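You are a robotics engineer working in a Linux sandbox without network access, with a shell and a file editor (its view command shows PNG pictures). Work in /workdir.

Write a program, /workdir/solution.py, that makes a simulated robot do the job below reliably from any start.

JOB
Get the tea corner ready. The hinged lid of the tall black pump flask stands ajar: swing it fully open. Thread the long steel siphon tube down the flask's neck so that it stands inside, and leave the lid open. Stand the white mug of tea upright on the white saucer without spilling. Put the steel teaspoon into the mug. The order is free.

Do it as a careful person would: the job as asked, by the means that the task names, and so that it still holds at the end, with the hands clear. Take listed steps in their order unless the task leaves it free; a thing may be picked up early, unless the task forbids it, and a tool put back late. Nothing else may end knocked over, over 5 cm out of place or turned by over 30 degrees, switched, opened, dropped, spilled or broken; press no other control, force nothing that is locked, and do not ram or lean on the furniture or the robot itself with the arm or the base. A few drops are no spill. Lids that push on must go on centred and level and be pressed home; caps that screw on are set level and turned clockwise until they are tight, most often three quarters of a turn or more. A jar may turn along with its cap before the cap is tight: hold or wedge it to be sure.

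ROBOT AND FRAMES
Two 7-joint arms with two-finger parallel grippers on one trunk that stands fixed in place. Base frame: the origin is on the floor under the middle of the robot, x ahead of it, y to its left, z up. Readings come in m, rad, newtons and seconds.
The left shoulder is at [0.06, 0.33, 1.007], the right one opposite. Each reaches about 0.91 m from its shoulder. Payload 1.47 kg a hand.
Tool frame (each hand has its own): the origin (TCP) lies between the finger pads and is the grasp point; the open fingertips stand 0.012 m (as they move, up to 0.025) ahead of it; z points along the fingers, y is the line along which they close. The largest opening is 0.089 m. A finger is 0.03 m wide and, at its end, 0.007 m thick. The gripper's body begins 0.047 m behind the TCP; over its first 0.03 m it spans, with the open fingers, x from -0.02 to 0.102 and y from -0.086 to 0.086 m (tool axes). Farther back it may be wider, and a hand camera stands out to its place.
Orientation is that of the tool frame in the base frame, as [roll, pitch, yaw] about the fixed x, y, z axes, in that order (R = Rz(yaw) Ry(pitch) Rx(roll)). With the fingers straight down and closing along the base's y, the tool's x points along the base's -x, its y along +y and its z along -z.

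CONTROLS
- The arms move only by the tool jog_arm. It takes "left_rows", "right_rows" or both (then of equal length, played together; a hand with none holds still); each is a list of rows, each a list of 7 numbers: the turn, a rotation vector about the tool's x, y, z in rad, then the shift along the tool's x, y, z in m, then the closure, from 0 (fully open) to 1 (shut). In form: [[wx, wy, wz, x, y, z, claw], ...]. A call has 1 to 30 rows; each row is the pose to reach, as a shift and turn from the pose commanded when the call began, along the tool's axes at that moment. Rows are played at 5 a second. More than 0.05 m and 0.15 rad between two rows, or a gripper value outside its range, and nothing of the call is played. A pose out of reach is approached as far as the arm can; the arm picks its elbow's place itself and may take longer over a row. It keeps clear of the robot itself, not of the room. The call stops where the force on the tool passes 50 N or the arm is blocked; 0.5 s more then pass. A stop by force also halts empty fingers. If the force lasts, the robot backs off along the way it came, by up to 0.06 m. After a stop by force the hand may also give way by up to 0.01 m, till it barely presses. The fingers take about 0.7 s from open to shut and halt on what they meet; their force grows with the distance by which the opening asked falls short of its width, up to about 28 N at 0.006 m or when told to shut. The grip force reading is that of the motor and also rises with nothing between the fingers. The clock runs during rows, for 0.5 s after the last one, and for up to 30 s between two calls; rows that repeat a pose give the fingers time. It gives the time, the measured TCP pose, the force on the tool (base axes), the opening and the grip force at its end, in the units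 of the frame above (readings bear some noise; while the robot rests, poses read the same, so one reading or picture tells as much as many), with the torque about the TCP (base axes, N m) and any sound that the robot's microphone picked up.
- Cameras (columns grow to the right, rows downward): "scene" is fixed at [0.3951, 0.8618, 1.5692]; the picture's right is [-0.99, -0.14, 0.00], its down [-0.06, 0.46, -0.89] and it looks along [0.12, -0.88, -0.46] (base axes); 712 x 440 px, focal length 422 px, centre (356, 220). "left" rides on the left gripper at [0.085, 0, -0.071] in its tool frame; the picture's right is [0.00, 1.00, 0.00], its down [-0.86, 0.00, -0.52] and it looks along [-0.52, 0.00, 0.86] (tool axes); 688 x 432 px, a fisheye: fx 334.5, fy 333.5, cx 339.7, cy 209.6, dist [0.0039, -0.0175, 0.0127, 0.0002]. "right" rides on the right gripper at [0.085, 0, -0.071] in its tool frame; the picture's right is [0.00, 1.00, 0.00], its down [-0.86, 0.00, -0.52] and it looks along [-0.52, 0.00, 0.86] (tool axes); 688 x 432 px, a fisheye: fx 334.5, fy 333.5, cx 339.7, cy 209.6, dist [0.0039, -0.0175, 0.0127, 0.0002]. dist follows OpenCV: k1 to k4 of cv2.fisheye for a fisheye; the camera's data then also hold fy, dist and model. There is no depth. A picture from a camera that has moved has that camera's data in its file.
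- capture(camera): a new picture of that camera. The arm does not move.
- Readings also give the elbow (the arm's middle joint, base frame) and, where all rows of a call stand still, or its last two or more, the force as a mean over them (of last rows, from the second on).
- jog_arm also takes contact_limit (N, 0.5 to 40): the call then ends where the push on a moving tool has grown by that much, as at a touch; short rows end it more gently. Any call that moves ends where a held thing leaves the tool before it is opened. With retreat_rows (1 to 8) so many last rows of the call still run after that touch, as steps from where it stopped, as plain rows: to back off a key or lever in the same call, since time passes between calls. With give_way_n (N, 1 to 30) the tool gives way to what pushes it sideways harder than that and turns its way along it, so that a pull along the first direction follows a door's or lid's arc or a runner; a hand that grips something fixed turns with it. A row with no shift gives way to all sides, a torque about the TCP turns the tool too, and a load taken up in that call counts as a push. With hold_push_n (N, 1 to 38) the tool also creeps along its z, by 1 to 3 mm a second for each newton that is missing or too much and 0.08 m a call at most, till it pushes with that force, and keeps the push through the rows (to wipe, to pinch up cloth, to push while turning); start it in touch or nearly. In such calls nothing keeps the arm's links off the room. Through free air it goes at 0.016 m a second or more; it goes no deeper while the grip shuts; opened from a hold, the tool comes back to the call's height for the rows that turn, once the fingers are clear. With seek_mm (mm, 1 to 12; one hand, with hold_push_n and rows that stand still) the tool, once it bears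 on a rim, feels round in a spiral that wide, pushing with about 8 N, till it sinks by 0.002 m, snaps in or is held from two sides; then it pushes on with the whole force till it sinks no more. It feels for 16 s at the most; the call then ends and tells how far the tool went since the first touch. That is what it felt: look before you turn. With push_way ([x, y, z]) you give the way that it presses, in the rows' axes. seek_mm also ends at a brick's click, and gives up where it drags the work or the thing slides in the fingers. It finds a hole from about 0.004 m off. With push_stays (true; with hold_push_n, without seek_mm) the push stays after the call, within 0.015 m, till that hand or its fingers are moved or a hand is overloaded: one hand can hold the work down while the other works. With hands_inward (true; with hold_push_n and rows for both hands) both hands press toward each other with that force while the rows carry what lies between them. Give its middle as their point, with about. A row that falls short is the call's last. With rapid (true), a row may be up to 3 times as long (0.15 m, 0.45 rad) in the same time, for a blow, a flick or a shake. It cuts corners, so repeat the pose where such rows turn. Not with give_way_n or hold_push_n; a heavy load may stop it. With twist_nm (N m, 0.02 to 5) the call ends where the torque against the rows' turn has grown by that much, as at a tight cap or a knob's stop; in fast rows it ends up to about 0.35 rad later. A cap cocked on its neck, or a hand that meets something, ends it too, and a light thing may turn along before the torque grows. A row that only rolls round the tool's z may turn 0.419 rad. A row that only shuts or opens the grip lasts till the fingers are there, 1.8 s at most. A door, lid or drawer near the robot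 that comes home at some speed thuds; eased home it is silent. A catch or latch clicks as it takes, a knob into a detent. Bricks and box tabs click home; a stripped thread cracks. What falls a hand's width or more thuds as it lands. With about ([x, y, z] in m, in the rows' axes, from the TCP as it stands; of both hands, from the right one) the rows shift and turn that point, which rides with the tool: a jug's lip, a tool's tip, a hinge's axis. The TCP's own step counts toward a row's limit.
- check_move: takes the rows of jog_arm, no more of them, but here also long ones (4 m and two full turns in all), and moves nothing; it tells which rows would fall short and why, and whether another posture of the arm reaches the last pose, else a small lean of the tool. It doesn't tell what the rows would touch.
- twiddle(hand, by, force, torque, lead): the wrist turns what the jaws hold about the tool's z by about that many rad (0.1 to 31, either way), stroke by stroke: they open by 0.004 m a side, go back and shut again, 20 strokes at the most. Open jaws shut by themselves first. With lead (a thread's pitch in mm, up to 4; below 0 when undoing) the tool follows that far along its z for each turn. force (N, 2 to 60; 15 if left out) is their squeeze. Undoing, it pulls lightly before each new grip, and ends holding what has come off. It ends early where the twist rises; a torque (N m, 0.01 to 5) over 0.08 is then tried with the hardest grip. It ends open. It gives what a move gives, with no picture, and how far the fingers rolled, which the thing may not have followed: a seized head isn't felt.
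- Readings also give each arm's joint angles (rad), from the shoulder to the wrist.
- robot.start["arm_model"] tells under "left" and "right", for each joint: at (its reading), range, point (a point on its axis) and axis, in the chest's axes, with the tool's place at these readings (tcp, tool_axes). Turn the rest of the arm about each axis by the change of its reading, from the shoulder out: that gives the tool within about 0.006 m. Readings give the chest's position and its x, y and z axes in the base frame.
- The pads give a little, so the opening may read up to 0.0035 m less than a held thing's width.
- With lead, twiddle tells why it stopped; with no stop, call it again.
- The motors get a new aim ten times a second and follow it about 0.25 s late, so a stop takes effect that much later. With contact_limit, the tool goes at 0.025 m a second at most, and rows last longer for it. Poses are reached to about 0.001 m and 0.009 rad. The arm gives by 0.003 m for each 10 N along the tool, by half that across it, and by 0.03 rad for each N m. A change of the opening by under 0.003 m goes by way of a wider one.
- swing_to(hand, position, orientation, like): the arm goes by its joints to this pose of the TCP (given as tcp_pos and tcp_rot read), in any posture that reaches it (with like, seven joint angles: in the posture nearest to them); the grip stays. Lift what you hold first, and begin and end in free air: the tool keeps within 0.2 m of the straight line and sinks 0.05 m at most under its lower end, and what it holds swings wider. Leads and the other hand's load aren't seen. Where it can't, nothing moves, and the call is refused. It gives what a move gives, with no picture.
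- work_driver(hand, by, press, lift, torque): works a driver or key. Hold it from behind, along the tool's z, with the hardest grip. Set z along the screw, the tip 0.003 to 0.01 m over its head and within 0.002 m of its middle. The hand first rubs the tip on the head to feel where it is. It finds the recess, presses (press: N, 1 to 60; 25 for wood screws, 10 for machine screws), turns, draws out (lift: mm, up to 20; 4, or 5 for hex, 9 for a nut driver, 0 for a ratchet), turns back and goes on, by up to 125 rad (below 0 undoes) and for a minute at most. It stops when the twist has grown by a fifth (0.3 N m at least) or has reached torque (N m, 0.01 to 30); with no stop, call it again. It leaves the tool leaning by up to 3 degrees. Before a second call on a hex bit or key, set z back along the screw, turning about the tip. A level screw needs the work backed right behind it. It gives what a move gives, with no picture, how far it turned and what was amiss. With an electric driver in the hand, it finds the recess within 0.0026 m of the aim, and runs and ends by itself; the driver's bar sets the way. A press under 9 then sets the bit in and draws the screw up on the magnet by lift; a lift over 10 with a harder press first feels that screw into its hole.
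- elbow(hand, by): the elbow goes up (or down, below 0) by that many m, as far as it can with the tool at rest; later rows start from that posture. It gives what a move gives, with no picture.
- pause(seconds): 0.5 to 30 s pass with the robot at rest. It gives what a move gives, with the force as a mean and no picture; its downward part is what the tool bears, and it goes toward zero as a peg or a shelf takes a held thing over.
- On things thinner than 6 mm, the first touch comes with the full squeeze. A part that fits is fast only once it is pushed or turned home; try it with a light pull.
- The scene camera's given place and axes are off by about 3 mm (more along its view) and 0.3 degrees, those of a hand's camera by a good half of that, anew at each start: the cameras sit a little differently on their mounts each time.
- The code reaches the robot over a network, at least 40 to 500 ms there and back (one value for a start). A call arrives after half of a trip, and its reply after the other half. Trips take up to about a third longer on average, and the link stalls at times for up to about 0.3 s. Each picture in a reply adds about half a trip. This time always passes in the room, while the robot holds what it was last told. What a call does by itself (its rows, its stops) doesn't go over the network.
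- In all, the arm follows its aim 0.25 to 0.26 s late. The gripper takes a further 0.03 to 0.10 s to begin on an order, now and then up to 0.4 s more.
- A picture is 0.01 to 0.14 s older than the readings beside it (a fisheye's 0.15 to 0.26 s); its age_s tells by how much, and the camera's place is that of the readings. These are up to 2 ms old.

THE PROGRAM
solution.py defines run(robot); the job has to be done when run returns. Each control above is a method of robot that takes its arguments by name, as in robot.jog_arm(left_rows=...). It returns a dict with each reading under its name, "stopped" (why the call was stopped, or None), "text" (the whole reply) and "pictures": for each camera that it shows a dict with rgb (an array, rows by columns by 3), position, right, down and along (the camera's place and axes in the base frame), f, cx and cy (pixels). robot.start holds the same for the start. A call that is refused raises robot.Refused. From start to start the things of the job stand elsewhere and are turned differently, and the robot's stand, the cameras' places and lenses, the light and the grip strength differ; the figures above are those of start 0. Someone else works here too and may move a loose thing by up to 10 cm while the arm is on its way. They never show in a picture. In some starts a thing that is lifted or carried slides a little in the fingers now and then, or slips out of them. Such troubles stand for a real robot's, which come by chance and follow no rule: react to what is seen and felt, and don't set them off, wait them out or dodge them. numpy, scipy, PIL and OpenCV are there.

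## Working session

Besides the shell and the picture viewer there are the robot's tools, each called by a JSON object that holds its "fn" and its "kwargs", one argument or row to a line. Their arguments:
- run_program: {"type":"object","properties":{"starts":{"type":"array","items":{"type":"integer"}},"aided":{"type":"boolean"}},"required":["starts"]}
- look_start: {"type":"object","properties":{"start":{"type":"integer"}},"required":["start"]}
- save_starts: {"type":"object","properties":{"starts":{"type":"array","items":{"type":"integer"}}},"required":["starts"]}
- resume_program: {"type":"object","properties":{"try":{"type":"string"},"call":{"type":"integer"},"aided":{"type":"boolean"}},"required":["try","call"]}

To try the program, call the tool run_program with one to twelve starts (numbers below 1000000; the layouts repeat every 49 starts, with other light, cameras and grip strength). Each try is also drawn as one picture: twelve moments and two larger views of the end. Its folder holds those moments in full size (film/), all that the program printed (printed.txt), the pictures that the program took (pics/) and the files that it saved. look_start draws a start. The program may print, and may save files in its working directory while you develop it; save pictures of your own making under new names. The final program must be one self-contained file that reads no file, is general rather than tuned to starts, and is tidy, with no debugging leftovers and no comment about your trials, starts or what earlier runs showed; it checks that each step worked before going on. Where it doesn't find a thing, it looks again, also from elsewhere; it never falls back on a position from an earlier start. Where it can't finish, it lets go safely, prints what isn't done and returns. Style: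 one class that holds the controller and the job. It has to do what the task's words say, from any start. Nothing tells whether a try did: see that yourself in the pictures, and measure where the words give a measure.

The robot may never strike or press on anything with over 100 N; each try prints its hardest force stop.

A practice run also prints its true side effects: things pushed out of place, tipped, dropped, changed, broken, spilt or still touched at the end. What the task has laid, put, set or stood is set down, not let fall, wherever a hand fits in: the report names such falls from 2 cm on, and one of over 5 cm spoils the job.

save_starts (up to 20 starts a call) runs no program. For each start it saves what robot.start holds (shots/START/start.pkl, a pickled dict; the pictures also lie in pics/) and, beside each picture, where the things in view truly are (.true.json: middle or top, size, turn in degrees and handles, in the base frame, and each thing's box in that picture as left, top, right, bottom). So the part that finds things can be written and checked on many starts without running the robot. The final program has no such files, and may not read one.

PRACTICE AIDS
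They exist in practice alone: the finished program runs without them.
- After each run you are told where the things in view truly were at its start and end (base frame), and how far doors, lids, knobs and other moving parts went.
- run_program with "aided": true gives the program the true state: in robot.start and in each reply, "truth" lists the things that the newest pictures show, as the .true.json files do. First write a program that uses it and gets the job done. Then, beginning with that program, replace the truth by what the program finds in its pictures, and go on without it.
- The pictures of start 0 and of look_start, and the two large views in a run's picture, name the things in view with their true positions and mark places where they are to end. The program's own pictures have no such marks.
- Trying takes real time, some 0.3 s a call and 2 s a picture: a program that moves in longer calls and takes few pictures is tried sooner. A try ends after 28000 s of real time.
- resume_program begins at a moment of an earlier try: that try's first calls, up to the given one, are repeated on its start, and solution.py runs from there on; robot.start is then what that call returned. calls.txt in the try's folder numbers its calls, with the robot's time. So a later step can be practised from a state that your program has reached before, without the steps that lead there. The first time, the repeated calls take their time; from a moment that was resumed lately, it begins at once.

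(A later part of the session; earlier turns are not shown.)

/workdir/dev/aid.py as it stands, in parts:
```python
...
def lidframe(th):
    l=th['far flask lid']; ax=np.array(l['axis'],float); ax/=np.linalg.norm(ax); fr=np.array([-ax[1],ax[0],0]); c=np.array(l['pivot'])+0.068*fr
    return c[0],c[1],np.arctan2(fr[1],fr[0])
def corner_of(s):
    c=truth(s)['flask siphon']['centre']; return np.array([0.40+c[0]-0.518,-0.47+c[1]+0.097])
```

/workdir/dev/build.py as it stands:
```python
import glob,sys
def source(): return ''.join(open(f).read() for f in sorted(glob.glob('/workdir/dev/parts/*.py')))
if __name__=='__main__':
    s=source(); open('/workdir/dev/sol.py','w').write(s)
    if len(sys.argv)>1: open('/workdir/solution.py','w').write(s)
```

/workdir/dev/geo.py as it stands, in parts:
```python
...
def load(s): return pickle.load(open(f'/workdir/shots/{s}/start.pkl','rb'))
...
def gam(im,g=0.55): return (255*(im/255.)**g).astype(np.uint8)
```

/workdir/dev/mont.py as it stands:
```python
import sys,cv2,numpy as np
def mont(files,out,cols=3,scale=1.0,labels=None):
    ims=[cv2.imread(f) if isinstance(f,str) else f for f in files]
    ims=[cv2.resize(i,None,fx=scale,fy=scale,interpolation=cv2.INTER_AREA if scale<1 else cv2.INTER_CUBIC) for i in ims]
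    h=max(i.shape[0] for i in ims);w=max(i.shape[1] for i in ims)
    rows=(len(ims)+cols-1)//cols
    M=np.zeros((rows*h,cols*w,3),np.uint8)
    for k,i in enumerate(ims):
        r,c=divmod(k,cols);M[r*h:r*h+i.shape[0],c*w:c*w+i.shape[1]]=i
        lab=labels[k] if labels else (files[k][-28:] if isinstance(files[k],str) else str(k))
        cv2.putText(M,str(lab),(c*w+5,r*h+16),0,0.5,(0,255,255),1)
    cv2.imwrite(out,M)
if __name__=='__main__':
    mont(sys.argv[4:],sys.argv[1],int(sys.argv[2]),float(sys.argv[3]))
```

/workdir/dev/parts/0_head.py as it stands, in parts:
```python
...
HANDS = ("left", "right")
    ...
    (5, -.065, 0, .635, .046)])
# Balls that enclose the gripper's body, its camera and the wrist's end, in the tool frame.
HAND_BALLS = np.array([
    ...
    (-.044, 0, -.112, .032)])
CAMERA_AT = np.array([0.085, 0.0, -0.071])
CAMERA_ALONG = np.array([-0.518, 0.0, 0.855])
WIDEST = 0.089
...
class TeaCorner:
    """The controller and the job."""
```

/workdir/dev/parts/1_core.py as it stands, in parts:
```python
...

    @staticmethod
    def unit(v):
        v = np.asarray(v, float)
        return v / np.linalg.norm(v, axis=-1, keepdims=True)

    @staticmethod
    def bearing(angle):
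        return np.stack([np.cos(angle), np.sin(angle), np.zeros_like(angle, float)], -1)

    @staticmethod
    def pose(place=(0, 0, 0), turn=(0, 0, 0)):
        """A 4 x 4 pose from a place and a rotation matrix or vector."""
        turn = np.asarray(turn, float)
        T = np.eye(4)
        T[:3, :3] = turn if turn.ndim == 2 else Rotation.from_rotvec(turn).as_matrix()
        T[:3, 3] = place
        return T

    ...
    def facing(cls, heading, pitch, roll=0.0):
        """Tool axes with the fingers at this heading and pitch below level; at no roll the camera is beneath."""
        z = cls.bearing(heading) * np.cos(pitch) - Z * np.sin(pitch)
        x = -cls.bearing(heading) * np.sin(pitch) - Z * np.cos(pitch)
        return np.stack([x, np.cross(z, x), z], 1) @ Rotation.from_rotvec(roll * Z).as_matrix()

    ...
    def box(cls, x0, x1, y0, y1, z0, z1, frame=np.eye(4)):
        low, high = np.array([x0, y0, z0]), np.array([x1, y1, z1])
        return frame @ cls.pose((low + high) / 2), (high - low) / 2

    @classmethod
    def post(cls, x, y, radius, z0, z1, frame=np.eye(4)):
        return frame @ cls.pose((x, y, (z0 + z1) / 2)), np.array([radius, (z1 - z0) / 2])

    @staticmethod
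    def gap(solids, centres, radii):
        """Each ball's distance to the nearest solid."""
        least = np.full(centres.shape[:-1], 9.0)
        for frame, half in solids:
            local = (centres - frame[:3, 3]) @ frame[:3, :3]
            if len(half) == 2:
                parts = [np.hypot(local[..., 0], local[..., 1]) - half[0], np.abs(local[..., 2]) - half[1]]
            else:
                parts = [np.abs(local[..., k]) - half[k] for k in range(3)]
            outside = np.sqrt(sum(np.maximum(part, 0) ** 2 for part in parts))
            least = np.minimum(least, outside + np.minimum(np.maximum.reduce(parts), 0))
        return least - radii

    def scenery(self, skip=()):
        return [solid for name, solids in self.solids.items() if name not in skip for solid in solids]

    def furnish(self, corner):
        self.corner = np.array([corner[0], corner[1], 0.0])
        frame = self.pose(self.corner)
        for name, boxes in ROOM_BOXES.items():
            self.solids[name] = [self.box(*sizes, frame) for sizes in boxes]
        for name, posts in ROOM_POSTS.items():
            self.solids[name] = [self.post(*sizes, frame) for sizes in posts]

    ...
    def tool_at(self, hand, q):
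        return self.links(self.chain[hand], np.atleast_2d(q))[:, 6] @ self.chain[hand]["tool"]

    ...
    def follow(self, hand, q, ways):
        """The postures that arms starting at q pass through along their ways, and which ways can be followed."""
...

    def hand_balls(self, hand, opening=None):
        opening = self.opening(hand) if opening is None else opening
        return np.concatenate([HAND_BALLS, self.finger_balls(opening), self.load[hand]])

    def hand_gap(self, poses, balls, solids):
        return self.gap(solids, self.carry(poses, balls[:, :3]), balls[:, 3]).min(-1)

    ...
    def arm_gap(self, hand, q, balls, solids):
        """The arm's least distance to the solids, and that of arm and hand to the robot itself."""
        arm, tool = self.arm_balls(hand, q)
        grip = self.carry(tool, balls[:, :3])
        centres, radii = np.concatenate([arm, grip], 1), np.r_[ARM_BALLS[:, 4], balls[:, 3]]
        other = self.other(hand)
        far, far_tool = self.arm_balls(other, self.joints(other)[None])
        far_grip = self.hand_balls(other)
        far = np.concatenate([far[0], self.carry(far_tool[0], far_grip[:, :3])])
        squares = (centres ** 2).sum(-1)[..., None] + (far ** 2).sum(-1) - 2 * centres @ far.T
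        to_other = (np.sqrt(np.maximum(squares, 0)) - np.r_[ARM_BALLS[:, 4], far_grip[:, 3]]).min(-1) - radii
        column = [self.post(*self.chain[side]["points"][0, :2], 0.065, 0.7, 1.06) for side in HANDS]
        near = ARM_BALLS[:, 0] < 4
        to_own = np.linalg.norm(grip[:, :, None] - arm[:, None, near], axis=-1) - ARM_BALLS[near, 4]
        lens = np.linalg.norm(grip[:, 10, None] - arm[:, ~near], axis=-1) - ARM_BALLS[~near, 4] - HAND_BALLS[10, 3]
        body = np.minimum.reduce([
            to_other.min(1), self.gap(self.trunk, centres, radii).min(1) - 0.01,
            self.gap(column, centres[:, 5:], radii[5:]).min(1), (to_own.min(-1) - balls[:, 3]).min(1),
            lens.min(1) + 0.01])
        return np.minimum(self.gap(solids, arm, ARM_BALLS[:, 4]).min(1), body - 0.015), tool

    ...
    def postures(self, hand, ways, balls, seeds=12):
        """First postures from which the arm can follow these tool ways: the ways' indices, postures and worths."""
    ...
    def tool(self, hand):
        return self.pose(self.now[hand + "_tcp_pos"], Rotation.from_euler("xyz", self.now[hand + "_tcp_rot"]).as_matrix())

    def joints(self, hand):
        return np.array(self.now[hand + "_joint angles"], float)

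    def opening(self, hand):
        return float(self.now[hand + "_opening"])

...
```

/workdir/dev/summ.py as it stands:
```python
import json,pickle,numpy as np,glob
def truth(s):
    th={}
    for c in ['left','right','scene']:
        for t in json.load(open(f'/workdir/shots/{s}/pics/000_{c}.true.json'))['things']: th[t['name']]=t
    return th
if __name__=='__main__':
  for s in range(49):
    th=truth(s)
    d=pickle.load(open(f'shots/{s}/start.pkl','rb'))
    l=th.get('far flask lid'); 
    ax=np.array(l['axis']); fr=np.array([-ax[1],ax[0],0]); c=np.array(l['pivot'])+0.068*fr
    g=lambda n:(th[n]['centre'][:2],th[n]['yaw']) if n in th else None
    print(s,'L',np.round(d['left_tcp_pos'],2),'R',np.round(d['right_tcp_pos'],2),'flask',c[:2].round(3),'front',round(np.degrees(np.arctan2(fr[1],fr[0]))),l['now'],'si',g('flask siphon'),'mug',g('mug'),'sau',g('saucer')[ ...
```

```bash
cd /workdir && ls -la runs/*/ | grep -E "pkl|runs|py" ; python3 - <<'E'
import sys; sys.path.insert(0,'/workdir/dev')
from aid import *
from geo import *
d=load(9); print(d['right_tcp_pos'],d['left_tcp_pos'],d['chest position'], d['pictures']['scene']['position'])
print(sorted({tuple(np.round(load(s)['right_tcp_pos'],2)) for s in range(49)}))
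print(sorted({tuple(np.round(load(s)['left_tcp_pos'],2)) for s in range(49)}))
for r in ('004','005','006'):
    try:
        e=pickle.load(open(f'runs/{r}_start0/exp.pkl','rb'))
        print(r,[(k,p['name'],np.round(p['position'],2).tolist()) for k,p in enumerate(e['pics'])])
    except Exception as x: print(x)
E
```

```text
runs/004_start0/:
-rw-r--r-- 1 agent agent 9028662 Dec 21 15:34 exp1.pkl
-rw-r--r-- 1 agent agent    1127 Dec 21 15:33 solution.py
runs/005_start0/:
-rw-r--r-- 1 agent agent 9208140 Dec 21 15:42 exp.pkl
-rw-r--r-- 1 agent agent    2021 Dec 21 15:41 solution.py
runs/006_start0/:
-rw-r--r-- 1 agent agent 2805514 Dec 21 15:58 exp.pkl
-rw-r--r-- 1 agent agent    1780 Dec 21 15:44 solution.py
runs/007_start9/:
-rw-r--r-- 1 agent agent 2729578 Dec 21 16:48 exp.pkl
-rw-r--r-- 1 agent agent    1772 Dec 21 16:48 solution.py
runs/008_start9/:
-rw-r--r-- 1 agent agent 2869480 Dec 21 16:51 exp.pkl
-rw-r--r-- 1 agent agent    1834 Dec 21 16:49 solution.py
runs/009_start0/:
-rw-r--r-- 1 agent agent 13497928 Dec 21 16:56 exp.pkl
-rw-r--r-- 1 agent agent     1185 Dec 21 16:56 solution.py
[0.0683, -0.7304, 1.2294] [0.4335, 0.3299, 1.23] [0.0, 0.0001, 1.0071] [0.412 0.43  2.121]
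[(np.float64(0.07), np.float64(-0.73), np.float64(1.23)), (np.float64(0.33), np.float64(-0.33), np.float64(1.1)), (np.float64(0.33), np.float64(-0.33), np.float64(1.23)), (np.float64(0.43), np.float64(-0.33), np.float64(1.1))]
[(np.float64(0.33), np.float64(0.33), np.float64(1.23)), (np.float64(0.43), np.float64(0.33), np.float64(1.23))]
[Errno 2] No such file or directory: 'runs/004_start0/exp.pkl'
005 [(0, 'right', [0.51, -0.15, 1.36]), (1, 'right', [0.61, -0.15, 1.34]), (2, 'scene', [0.4, 0.86, 1.57]), (3, 'scene', [0.4, 0.86, 1.57]), (4, 'right', [0.47, -0.29, 1.44]), (5, 'right', [0.5, -0.24, 1.32]), (6, 'right', [0.62, -0.2, 1.37])]
006 []
```

```bash
cd /workdir && python3 - <<'E'
import sys; sys.path.insert(0,'/workdir/dev')
from aid import *
from geo import *
from mont import mont
e=pickle.load(open('runs/005_start0/exp.pkl','rb'))
ims=[gam(e['pics'][k]['rgb'][...,::-1]) for k in (4,5,6)]
e=pickle.load(open('runs/004_start0/exp1.pkl','rb'))
P=e['pics'] if isinstance(e,dict) else e
print(type(P),len(P))
for k,p in enumerate(P):
    try: print(k,np.round(p['position'],2),np.round(p['along'],2))
    except Exception as x: print(k,type(p))
mont(ims+[gam(load(9)['pictures']['scene']['rgb'][...,::-1])],'view/m.png',2)
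E
```

```text
<class 'list'> 10
0 [ 0.37 -0.17  1.12] [ 0.52 -0.   -0.86]
1 [ 0.44 -0.17  1.05] [ 0.52 -0.   -0.86]
2 [ 0.43 -0.05  1.07] [ 0.52 -0.   -0.86]
3 [ 0.46 -0.01  1.07] [ 0.52 -0.   -0.85]
4 [ 0.32 -0.1   1.17] [ 0.52 -0.   -0.85]
5 [ 0.35 -0.24  1.24] [ 0.97  0.   -0.24]
6 [ 0.42 -0.24  1.18] [0.93 0.01 0.36]
7 [0.4  0.86 1.57] [ 0.12 -0.88 -0.46]
8 [0.52 0.23 1.19] [ 0.52 -0.   -0.86]
9 [0.42 0.23 1.12] [ 0.52 -0.   -0.85]
```

View /workdir/view/m.png

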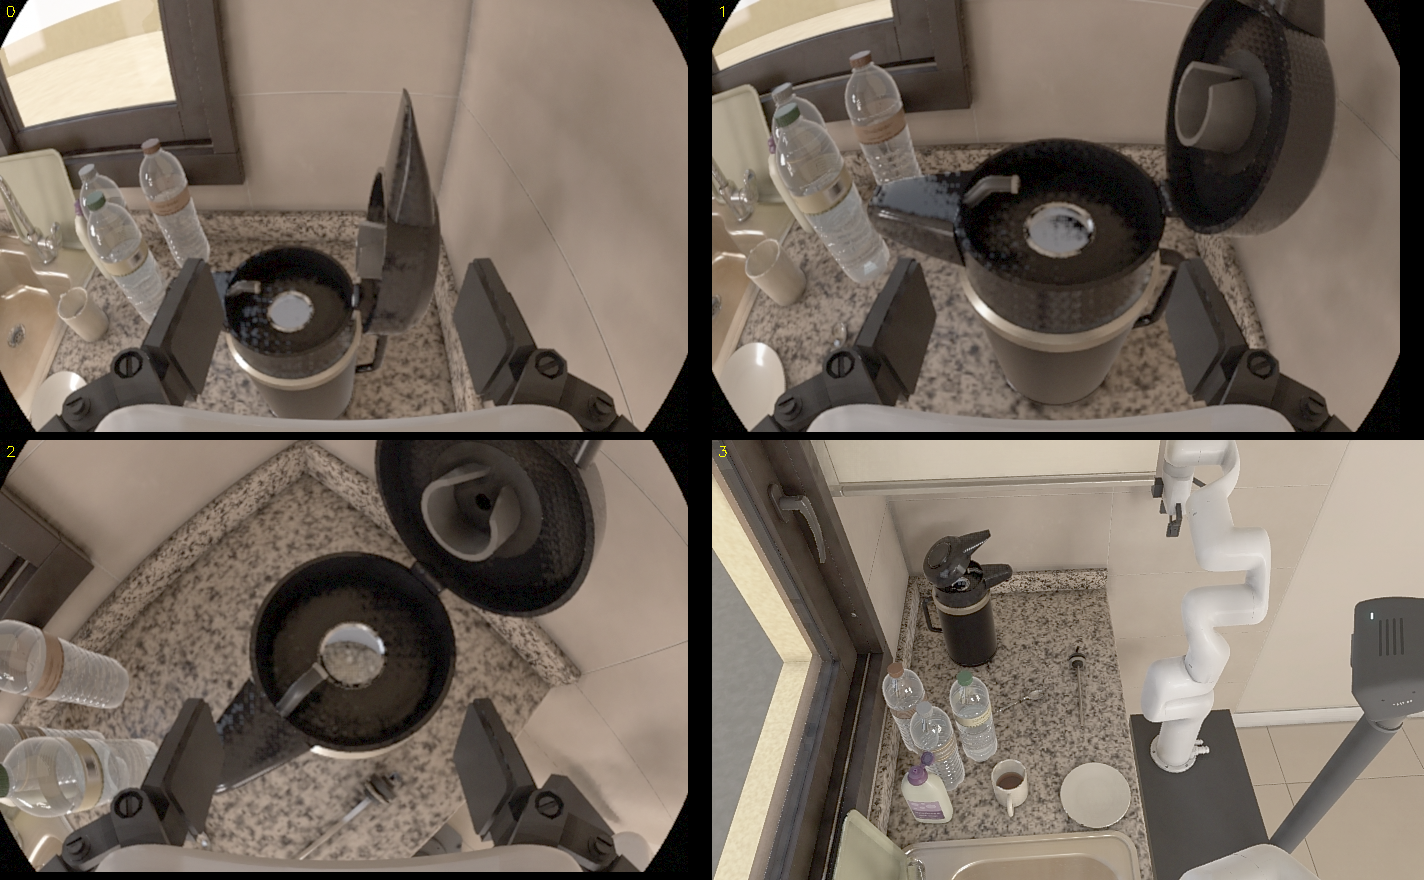

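```bash
cd /workdir && python3 - <<'E'
import re
p='dev/parts/1_core.py'; s=open(p).read()
s=s.replace('''        return frame @ cls.pose((low + high) / 2), (high - low) / 2
''','''        return frame @ cls.pose((low + high) / 2), (high - low) / 2, None
''')
s=s.replace('''    def post(cls, x, y, radius, z0, z1, frame=np.eye(4)):
        return frame @ cls.pose((x, y, (z0 + z1) / 2)), np.array([radius, (z1 - z0) / 2])
''','''    def post(cls, x, y, radius, z0, z1, frame=np.eye(4), bore=None):
        middle = 0.0 if bore is None else (radius + bore) / 2
        return frame @ cls.pose((x, y, (z0 + z1) / 2)), np.array([radius - middle, (z1 - z0) / 2]), middle
''')
s=s.replace('''        for frame, half in solids:
            local = (centres - frame[:3, 3]) @ frame[:3, :3]
            if len(half) == 2:
                parts = [np.hypot(local[..., 0], local[..., 1]) - half[0], np.abs(local[..., 2]) - half[1]]
            else:
                parts = [np.abs(local[..., k]) - half[k] for k in range(3)]
''','''        for frame, half, middle in solids:
            x, y, z = np.moveaxis((centres - frame[:3, 3]) @ frame[:3, :3], -1, 0)
            sides = (x, y, z) if middle is None else (np.sqrt(x * x + y * y) - middle, z)
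            parts = [np.abs(side) - size for side, size in zip(sides, half)]
''')
a=s.index('    @staticmethod\n    def fingertip'); b=s.index('    def hand_balls')
s=s[:a]+'''    @staticmethod
    def fingertip(opening):
        """How far the fingertips stand ahead of the TCP at this opening."""
        return np.sqrt(0.055 ** 2 - (opening / 2 - 0.009) ** 2) - 0.0295

    def finger_balls(self, opening):
        tip, half, part = self.fingertip(opening), opening / 2, max(opening, 0.0) / WIDEST
        balls = [(x, half + 0.0035, tip - back, 0.0045) for x, back in
                 ((-0.011, 0.004), (0, 0.004), (0.011, 0.004), (-0.011, 0.014), (0.011, 0.014))]
        balls += [(x, half + 0.007, tip - back, 0.009) for x in (-0.007, 0.007) for back in (0.022, 0.036)]
        knuckle = np.array([0, 0.043 + 0.034 * part ** 0.75, -0.040 - 0.028 * part ** 1.6, 0.012])
        balls += [knuckle, (knuckle + (0, half + 0.007, tip - 0.046, 0.014)) / 2]
        return np.concatenate([np.array(balls) * (1, side, 1, 1) for side in (-1, 1)])

'''+s[b:]
s=s.replace('grip[:, 10, None]','grip[:, 0, None]').replace('HAND_BALLS[10, 3]','HAND_BALLS[0, 3]')
open(p,'w').write(s)
p='dev/parts/0_head.py'; s=open(p).read()
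a=s.index('# Balls that enclose the gripper'); b=s.index('CAMERA_AT')
s=s[:a]+'''# Balls that enclose the hand's camera, its body and the wrist's end, in the tool frame.
HAND_BALLS = np.array([
    (.089, 0, -.088, .026), (.055, 0, -.11, .016), (-.041, 0, -.10, .026), (-.041, 0, -.118, .026),
    *[(x, y, -.057, .011) for x in (-.012, .012) for y in (-.041, -.014, .014, .041)],
    (0, 0, -.074, .025), (0, .029, -.074, .025), (0, -.029, -.074, .025), (0, .021, -.10, .033),
    (0, -.021, -.10, .033), (0, .011, -.135, .039), (0, -.011, -.135, .039), (0, 0, -.165, .044),
    (0, 0, -.205, .044), (0, 0, -.25, .048)])
'''+s[b:]
open(p,'w').write(s)
E
cat > dev/fake.py <<'E'
"kinematic stand-in for the robot"
from aid import *
from geo import load
class Fake:
    class Refused(Exception): pass
    def __init__(s,n):
        s.start=load(n); s.now=dict(s.start); s.m=TeaCorner(s); s.calls=0; s.rows=0; s.trail=[]
    def jog_arm(s,**kw):
        now=dict(s.now); now['stopped']=None; s.calls+=1
        for h in HANDS:
            rows=kw.get(h+'_rows')
            if rows is None: continue
            rows=np.array(rows); s.rows+=len(rows); s.m.now=s.now
            q=s.m.joints(h); T=s.m.tool_at(h,q)[0]
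            T0=s.m.tool(h)
            way=np.array([T0@s.m.pose(r[3:6],r[:3]) for r in rows])
            al,good=s.m.follow(h,q[None],way[None]); q=al[0,-1]; T=s.m.tool_at(h,q)[0]
            now[h+'_joint angles']=q.tolist(); now[h+'_tcp_pos']=T[:3,3].tolist(); now[h+'_tcp_rot']=Rotation.from_matrix(T[:3,:3]).as_euler('xyz').tolist()
            now[h+'_opening']=WIDEST*(1-rows[-1,6]); s.trail.append((h,al[0]))
        now['time_s']=s.now['time_s']+0.2*len(rows)+0.8
        s.now=now; return now
E
cat > /tmp/feas.py <<'E'
import sys; sys.path.insert(0,'/workdir/dev')
from fake import *
def flask(c,F,lid):
    H=F@c.pose((-0.068,0,1.179),-lid*Y)
    c.solids['flask']=[c.post(0,0,.072,.9,1.148,F),c.post(0,0,.068,1.14,1.176,F,.059),c.box(.06,.135,-.027,.027,1.125,1.177,F),c.box(.023,.06,-.006,.006,1.175,1.193,F),c.box(-.125,-.06,-.015,.015,.97,1.14,F),c.box(-.08,-.056,-.02,.02,1.14,1.187,F)]
    c.solids['lid']=[c.post(.068,0,.067,0,.04,H),c.post(.068,0,.024,-.014,.048,H),c.box(.12,.165,-.027,.027,0,.035,H),c.box(.16,.198,-.022,.022,0,.018,H)]
def grip(c,phi,roll):
    R=c.facing(0.0,phi,roll); return c.pose(0.003*Z-0.014*R[:,2],R)
D=np.array([-0.02,0.02,0.06,0.10,0.13,0.16,0.18,0.1945])
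def threading(c,N,h,lam,tau):
    t=tau*np.interp(D,[0.05,0.1,0.16,0.185],[1,0.7,0.25,0])
    out=[]
    for d,k in zip(D,t):
        R=Rotation.from_rotvec(k*np.cross(Z,c.bearing(lam))).as_matrix()
        out.append(c.pose(N-0.008*Z+R@Z*(0.2185-d),R@Rotation.from_rotvec(h*Z).as_matrix()))
    return np.array(out)
for s in [int(a) for a in sys.argv[1:]] or range(49):
    c=TeaCorner(Fake(s)); c.furnish(corner_of(s)); x,y,a=lidframe(truth(s)); F=c.pose((x,y,0),a*Z); flask(c,F,np.radians(95))
    line='%d f(%.2f %.2f) %4d '%(s,x,y,np.degrees(a)); t0=time.time()
    for hand in HANDS:
        balls=c.hand_balls(hand,0.047); P=[];W=[]
        for h in range(-180,180,10):
            for dl,tau in [(0,0)]+[(d,t) for d in (-60,0,60) for t in (15,30)]:
                S=threading(c,np.array([x,y,1.15]),np.radians(h),np.radians(h+180+dl),np.radians(tau))
                for phi in (25,35,45):
                    for roll in (0,180):
                        P.append((h,dl,tau,phi,roll)); W.append(S@grip(c,np.radians(phi),np.radians(roll)))
        P=np.array(P);W=np.array(W)
        ok=(c.hand_gap(W,balls,c.scenery(['flask','lid'])).min(1)>0.012)
        P,W=P[ok],W[ok]
        ok=(c.hand_gap(W,balls,c.solids['lid']).min(1)>0.004)&(c.hand_gap(W[:,:-1],balls,c.solids['flask']).min(1)>0.004)
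        P,W=P[ok],W[ok]
        i,q,w=c.postures(hand,W,balls,8)
        if len(i):
            k=np.argmax(w-0.002*P[i,2]); line+='| %s n%d w%.2f %s h[%d,%d] '%(hand[0],len(set(i)),w[k],P[i[k]].tolist(),P[i,0].min(),P[i,0].max())
        else: line+='| %s none of %d '%(hand[0],len(P))
    print(line,'%.0fs'%(time.time()-t0),flush=True)
E
python3 dev/build.py; python3 /tmp/feas.py
```

```text
0 f(0.65 -0.24)   81 | l none of 21 | r n1 w1.55 [-80, 60, 30, 35, 180] h[-80,-80]  2s
1 f(0.76 -0.25)  -91 | l none of 0 | r none of 0  1s
2 f(0.76 -0.27)   24 | l none of 0 | r none of 0  1s
3 f(0.57 -0.27)  -70 | l none of 0 | r none of 0  1s
4 f(0.68 -0.23)   41 | l none of 3 | r none of 3  1s
5 f(0.61 -0.13)    3 | l none of 0 | r none of 0  1s
6 f(0.65 -0.20)   42 | l none of 8 | r none of 8  1s
7 f(0.70 -0.24)  -77 | l none of 0 | r none of 0  1s
8 f(0.61 -0.18)  -78 | l none of 0 | r none of 0  1s
9 f(0.61 -0.61) -167 | l none of 9 | r n9 w2.00 [-10, 60, 30, 35, 180] h[-10,30]  1s
10 f(0.68 -0.20)  -53 | l none of 0 | r none of 0  1s
11 f(0.71 -0.30) -103 | l none of 0 | r none of 0  1s
12 f(0.62 -0.26)   86 | l n2 w1.53 [-80, 60, 30, 35, 180] h[-80,-80] | r n2 w2.00 [-80, 60, 30, 35, 180] h[-90,-80]  2s
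13 f(0.74 -0.17) -148 | l none of 9 | r n7 w2.00 [20, 0, 30, 35, 180] h[10,50]  2s
14 f(0.72 -0.28)  -59 | l none of 0 | r none of 0  1s
15 f(0.63 -0.25) -102 | l none of 0 | r none of 0  1s
16 f(0.74 -0.30)  145 | l none of 15 | r n8 w2.00 [-50, 0, 30, 35, 180] h[-50,-20]  2s
17 f(0.66 -0.28)  174 | l none of 14 | r n12 w2.00 [-20, -60, 30, 35, 180] h[-20,10]  1s
18 f(0.61 -0.16)   71 | l n4 w2.00 [-90, 0, 30, 35, 180] h[-100,-90] | r none of 40  2s
19 f(0.80 -0.23)  -62 | l none of 0 | r none of 0  1s
20 f(0.63 -0.19) -112 | l none of 3 | r n1 w2.00 [60, -60, 30, 35, 180] h[60,60]  1s
21 f(0.69 -0.27)   -5 | l none of 0 | r none of 0  1s
22 f(0.61 -0.30)  163 | l n2 w1.44 [-30, -60, 30, 35, 180] h[-30,-30] | r n16 w2.00 [-30, -60, 30, 35, 180] h[-30,0]  2s
23 f(0.63 -0.19)   10 | l none of 2 | r none of 2  1s
24 f(0.74 -0.16) -103 | l none of 2 | r none of 2  2s
25 f(0.54 -0.15)   88 | l n23 w2.00 [-100, 60, 15, 35, 180] h[-110,-70] | r n2 w2.00 [-80, 60, 30, 35, 180] h[-80,-80]  2s
26 f(0.68 -0.30)  124 | l none of 23 | r n10 w2.00 [-70, 60, 30, 35, 180] h[-70,-40]  1s
27 f(0.71 -0.28)   47 | l none of 4 | r none of 4  1s
28 f(0.56 -0.23)  -49 | l none of 0 | r none of 0  1s
29 f(0.65 -0.26)   53 | l none of 13 | r none of 13  2s
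30 f(0.73 -0.24)  -40 | l none of 0 | r none of 0  1s
31 f(0.72 -0.20)  -63 | l none of 0 | r none of 0  1s
32 f(0.71 -0.25)  -85 | l none of 0 | r none of 0  1s
33 f(0.68 -0.10) -174 | l n15 w2.00 [-10, -60, 15, 35, 180] h[-10,10] | r n19 w2.00 [-10, -60, 30, 35, 180] h[-10,20]  2s
34 f(0.66 -0.26)   38 | l none of 0 | r none of 0  1s
35 f(0.74 -0.33) -143 | l none of 4 | r n3 w2.00 [20, -60, 30, 35, 180] h[20,30]  2s
36 f(0.73 -0.26)   44 | l none of 0 | r none of 0  1s
37 f(0.67 -0.18)    6 | l none of 0 | r none of 0  1s
38 f(0.67 -0.23)   95 | l none of 38 | r n1 w2.00 [-70, 60, 30, 35, 180] h[-70,-70]  2s
39 f(0.69 -0.24)   75 | l none of 16 | r none of 16  1s
40 f(0.57 -0.14)  -79 | l none of 1 | r none of 1  1s
41 f(0.68 -0.19) -119 | l none of 2 | r n1 w1.18 [50, -60, 30, 35, 180] h[50,50]  1s
42 f(0.62 -0.21)   92 | l n8 w2.00 [-70, 0, 15, 35, 180] h[-90,-70] | r n3 w2.00 [-80, 60, 30, 35, 180] h[-80,-70]  2s
43 f(0.64 -0.19)  137 | l n21 w2.00 [-60, 0, 15, 35, 180] h[-60,-20] | r n14 w2.00 [-60, 60, 30, 35, 180] h[-60,-20]  2s
44 f(0.63 -0.25)  -11 | l none of 0 | r none of 0  1s
45 f(0.67 -0.18)  -81 | l none of 0 | r none of 0  1s
46 f(0.66 -0.27)  118 | l n4 w1.63 [-50, 0, 30, 35, 180] h[-60,-40] | r n8 w2.00 [-70, 60, 30, 35, 180] h[-80,-50]  2s
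47 f(0.63 -0.23)  166 | l n10 w2.00 [-30, -60, 30, 35, 180] h[-30,-10] | r n21 w2.00 [-30, -60, 15, 35, 180] h[-30,0]  2s
48 f(0.72 -0.27)   10 | l none of 0 | r none of 0  1s
```

```bash
cd /workdir && cat > /tmp/feas2.py <<'E'
import sys; sys.path.insert(0,'/workdir/dev')
from fake import *
exec(open('/tmp/feas.py').read().split('for s in')[0].split('from fake import *')[1])
rng=np.random.default_rng(0)
W=float(sys.argv[1]); up=float(sys.argv[2])
for s in [int(a) for a in sys.argv[3:]] or range(49):
    c=TeaCorner(Fake(s)); c.furnish(corner_of(s)); x,y,a=lidframe(truth(s)); F=c.pose((x,y,0),a*Z); flask(c,F,np.radians(95))
    line='%2d f(%.2f %.2f) %4d '%(s,x,y,np.degrees(a)); t0=time.time()
    for rise in (0.002,0.015,0.03,0.045,0.07,0.10,0.14,0.21):
        n=2500; d=0.1945-rise
        tm=0.04 if rise<0.01 else min(0.55,np.arcsin(min(1,0.045/max(d,0.01))))
        h=rng.uniform(-np.pi,np.pi,n); lam=rng.uniform(-np.pi,np.pi,n); tau=tm*np.sqrt(rng.random(n)); phi=np.radians(rng.uniform(10,55,n)); roll=np.pi*rng.integers(0,2,n)
        R=Rotation.from_rotvec(tau[:,None]*np.cross(Z,c.bearing(lam))).as_matrix()
        S=np.tile(np.eye(4),(n,1,1)); S[:,:3,:3]=R@Rotation.from_rotvec(h[:,None]*Z).as_matrix(); S[:,:3,3]=np.array([x,y,1.142])+R[:,:,2]*(0.024+rise+up)
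        G={ (p,r):grip(c,np.radians(p),r*np.pi) for p in range(10,56) for r in (0,1)}
        T=S@np.array([G[int(np.degrees(p)),int(r>0)] for p,r in zip(phi,roll)])
        balls=c.hand_balls('left',W)
        ok=(c.hand_gap(T,balls,c.scenery(['flask','lid']))>0.01)&(c.hand_gap(T,balls,c.solids['lid'])>0.002)&(c.hand_gap(T,balls,c.solids['flask'])>0.001)
        idx=np.flatnonzero(ok)[:250]; out=''
        for hand in HANDS:
            i=c.postures(hand,T[idx,None],balls,6)[0] if len(idx) else []
            out+='%3d'%min(len(set(i)),99)
        line+='|'+out+' '
    print(line,flush=True)
E
python3 /tmp/feas2.py 0.047 0
```

```text
 0 f(0.65 -0.24)   81 |  4 24 |  6 28 | 41 86 | 47 78 | 59 87 | 62 96 | 67 81 | 79 77 
 1 f(0.76 -0.25)  -91 |  0  0 |  0  1 |  0 55 |  0 99 |  0 99 |  1 99 | 16 99 | 31 99 
 2 f(0.76 -0.27)   24 |  0  0 |  0  0 |  0  1 |  0  2 |  0 21 |  1 22 |  9 40 | 22 63 
 3 f(0.57 -0.27)  -70 |  0  0 |  0  6 |  0 32 |  0 93 |  0 99 |  1 99 |  9 99 | 35 81 
 4 f(0.68 -0.23)   41 |  0  0 |  0  0 |  7 10 | 34 51 | 44 59 | 59 69 | 70 74 | 83 75 
 5 f(0.61 -0.13)    3 |  0  0 |  0  0 |  2  3 | 19 15 | 20 24 | 38 28 | 57 33 | 69 45 
 6 f(0.65 -0.20)   42 |  0  0 |  0  0 |  3  2 | 71 56 | 66 67 | 80 66 | 81 57 | 99 61 
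 7 f(0.70 -0.24)  -77 |  0  0 |  0  7 |  0 30 |  0 68 |  0 99 |  2 99 | 23 99 | 53 99 
 8 f(0.61 -0.18)  -78 |  0 24 |  0 54 |  0 77 |  1 65 |  3 96 | 16 99 | 32 99 | 70 99 
 9 f(0.61 -0.61) -167 |  0 99 |  0 99 |  0 99 |  0 99 |  0 99 |  0 99 |  0 99 |  0 99 
10 f(0.68 -0.20)  -53 |  0  0 |  0  2 |  0 31 |  0 54 |  0 79 |  0 90 |  8 99 | 33 80 
11 f(0.71 -0.30) -103 |  0  1 |  0 14 |  0 73 |  0 99 |  0 99 |  8 99 | 29 99 | 39 94 
12 f(0.62 -0.26)   86 |  8 45 | 11 53 | 44 84 | 66 99 | 58 99 | 57 92 | 71 99 | 96 89 
13 f(0.74 -0.17) -148 |  0 78 |  0 99 |  6 99 | 28 99 | 29 99 | 61 99 | 64 96 | 64 69 
14 f(0.72 -0.28)  -59 |  0  0 |  0  0 |  0  4 |  0 33 |  0 58 |  0 74 |  1 75 |  9 55 
15 f(0.63 -0.25) -102 |  0 14 |  0 50 |  2 99 |  5 99 | 16 99 | 37 99 | 54 99 | 80 99 
16 f(0.74 -0.30)  145 |  0 82 |  0 99 |  0 99 |  0 99 |  0 99 |  0 99 | 10 99 | 17 86 
17 f(0.66 -0.28)  174 |  0 91 |  7 99 | 13 99 | 27 99 | 39 99 | 42 99 | 48 99 | 60 98 
18 f(0.61 -0.16)   71 | 22  0 | 35  8 | 83 42 | 99 94 | 99 77 | 99 73 | 99 84 | 79 67 
19 f(0.80 -0.23)  -62 |  0  0 |  0  0 |  0 16 |  0 61 |  0 70 |  0 99 |  0 99 | 13 99 
20 f(0.63 -0.19) -112 |  0 58 |  0 99 |  6 99 | 37 99 | 36 99 | 62 99 | 87 99 | 99 99 
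21 f(0.69 -0.27)   -5 |  0  0 |  0  0 |  0  0 |  0  2 |  0 13 |  4 32 | 18 42 | 57 61 
22 f(0.61 -0.30)  163 |  4 85 | 14 99 | 22 99 | 45 99 | 44 99 | 42 99 | 59 99 | 63 99 
23 f(0.63 -0.19)   10 |  0  0 |  0  0 |  3  4 | 19  6 | 29 19 | 36 38 | 46 38 | 67 47 
24 f(0.74 -0.16) -103 |  0 31 |  0 47 |  1 87 | 11 99 | 11 99 | 32 99 | 47 99 | 80 99 
25 f(0.54 -0.15)   88 | 57 38 | 99 63 | 99 94 | 99 99 | 99 86 | 99 93 | 99 74 | 99 74 
26 f(0.68 -0.30)  124 |  0 76 |  0 99 |  1 99 |  8 99 |  9 99 |  9 99 | 25 99 | 43 99 
27 f(0.71 -0.28)   47 |  0  0 |  0  0 |  1  9 | 13 57 | 15 82 | 26 90 | 28 94 | 43 73 
28 f(0.56 -0.23)  -49 |  0  4 |  0  6 |  0 28 |  0 42 |  0 68 |  0 90 | 14 90 | 56 73 
29 f(0.65 -0.26)   53 |  0  0 |  0  1 |  8 29 | 39 59 | 31 62 | 60 80 | 73 89 | 83 87 
30 f(0.73 -0.24)  -40 |  0  0 |  0  0 |  0  6 |  0 42 |  0 45 |  0 56 |  0 71 | 14 50 
31 f(0.72 -0.20)  -63 |  0  0 |  0  0 |  0 13 |  0 61 |  0 73 |  1 89 | 14 99 | 37 89 
32 f(0.71 -0.25)  -85 |  0  0 |  0 11 |  0 55 |  0 99 |  0 99 |  5 99 | 21 99 | 43 99 
33 f(0.68 -0.10) -174 | 52 84 | 65 99 | 96 99 | 91 99 | 85 99 | 85 99 | 80 96 | 77 52 
34 f(0.66 -0.26)   38 |  0  0 |  0  0 |  1  7 | 32 65 | 38 79 | 73 91 | 71 93 | 99 95 
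35 f(0.74 -0.33) -143 |  0 45 |  0 99 |  0 99 |  0 99 |  0 99 |  0 99 |  1 99 |  8 99 
36 f(0.73 -0.26)   44 |  0  0 |  0  0 |  0  5 |  7 51 |  9 64 | 17 89 | 28 91 | 37 90 
37 f(0.67 -0.18)    6 |  0  0 |  0  0 |  0  1 |  0  3 | 18 22 | 41 39 | 72 46 | 97 60 
38 f(0.67 -0.23)   95 |  4 32 |  7 48 | 21 76 | 36 99 | 48 99 | 58 89 | 47 86 | 54 73 
39 f(0.69 -0.24)   75 |  0  0 |  0  2 | 11 47 | 43 91 | 53 99 | 60 89 | 53 85 | 68 86 
40 f(0.57 -0.14)  -79 |  0 42 |  0 96 |  0 99 |  4 93 | 11 99 | 15 99 | 28 99 | 81 76 
41 f(0.68 -0.19) -119 |  0 50 |  0 99 |  5 99 | 28 99 | 42 99 | 46 99 | 87 99 | 99 99 
42 f(0.62 -0.21)   92 | 26 48 | 39 71 | 62 75 | 89 99 | 95 99 | 88 99 | 79 99 | 72 78 
43 f(0.64 -0.19)  137 | 70 93 | 95 99 | 99 99 | 71 99 | 87 99 | 75 99 | 90 99 | 95 83 
44 f(0.63 -0.25)  -11 |  0  0 |  0  0 |  0  0 |  0  1 |  2  9 | 18 20 | 29 29 | 76 54 
45 f(0.67 -0.18)  -81 |  0 26 |  0 55 |  0 99 |  3 99 |  6 99 | 40 99 | 60 99 | 73 99 
46 f(0.66 -0.27)  118 |  4 72 | 15 99 | 22 99 | 18 99 | 24 99 | 46 99 | 57 99 | 84 99 
47 f(0.63 -0.23)  166 | 26 95 | 43 99 | 68 99 | 80 99 | 68 99 | 65 99 | 64 99 | 79 86 
48 f(0.72 -0.27)   10 |  0  0 |  0  0 |  0  0 |  0  0 |  1 16 |  8 39 | 21 45 | 51 72 
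```

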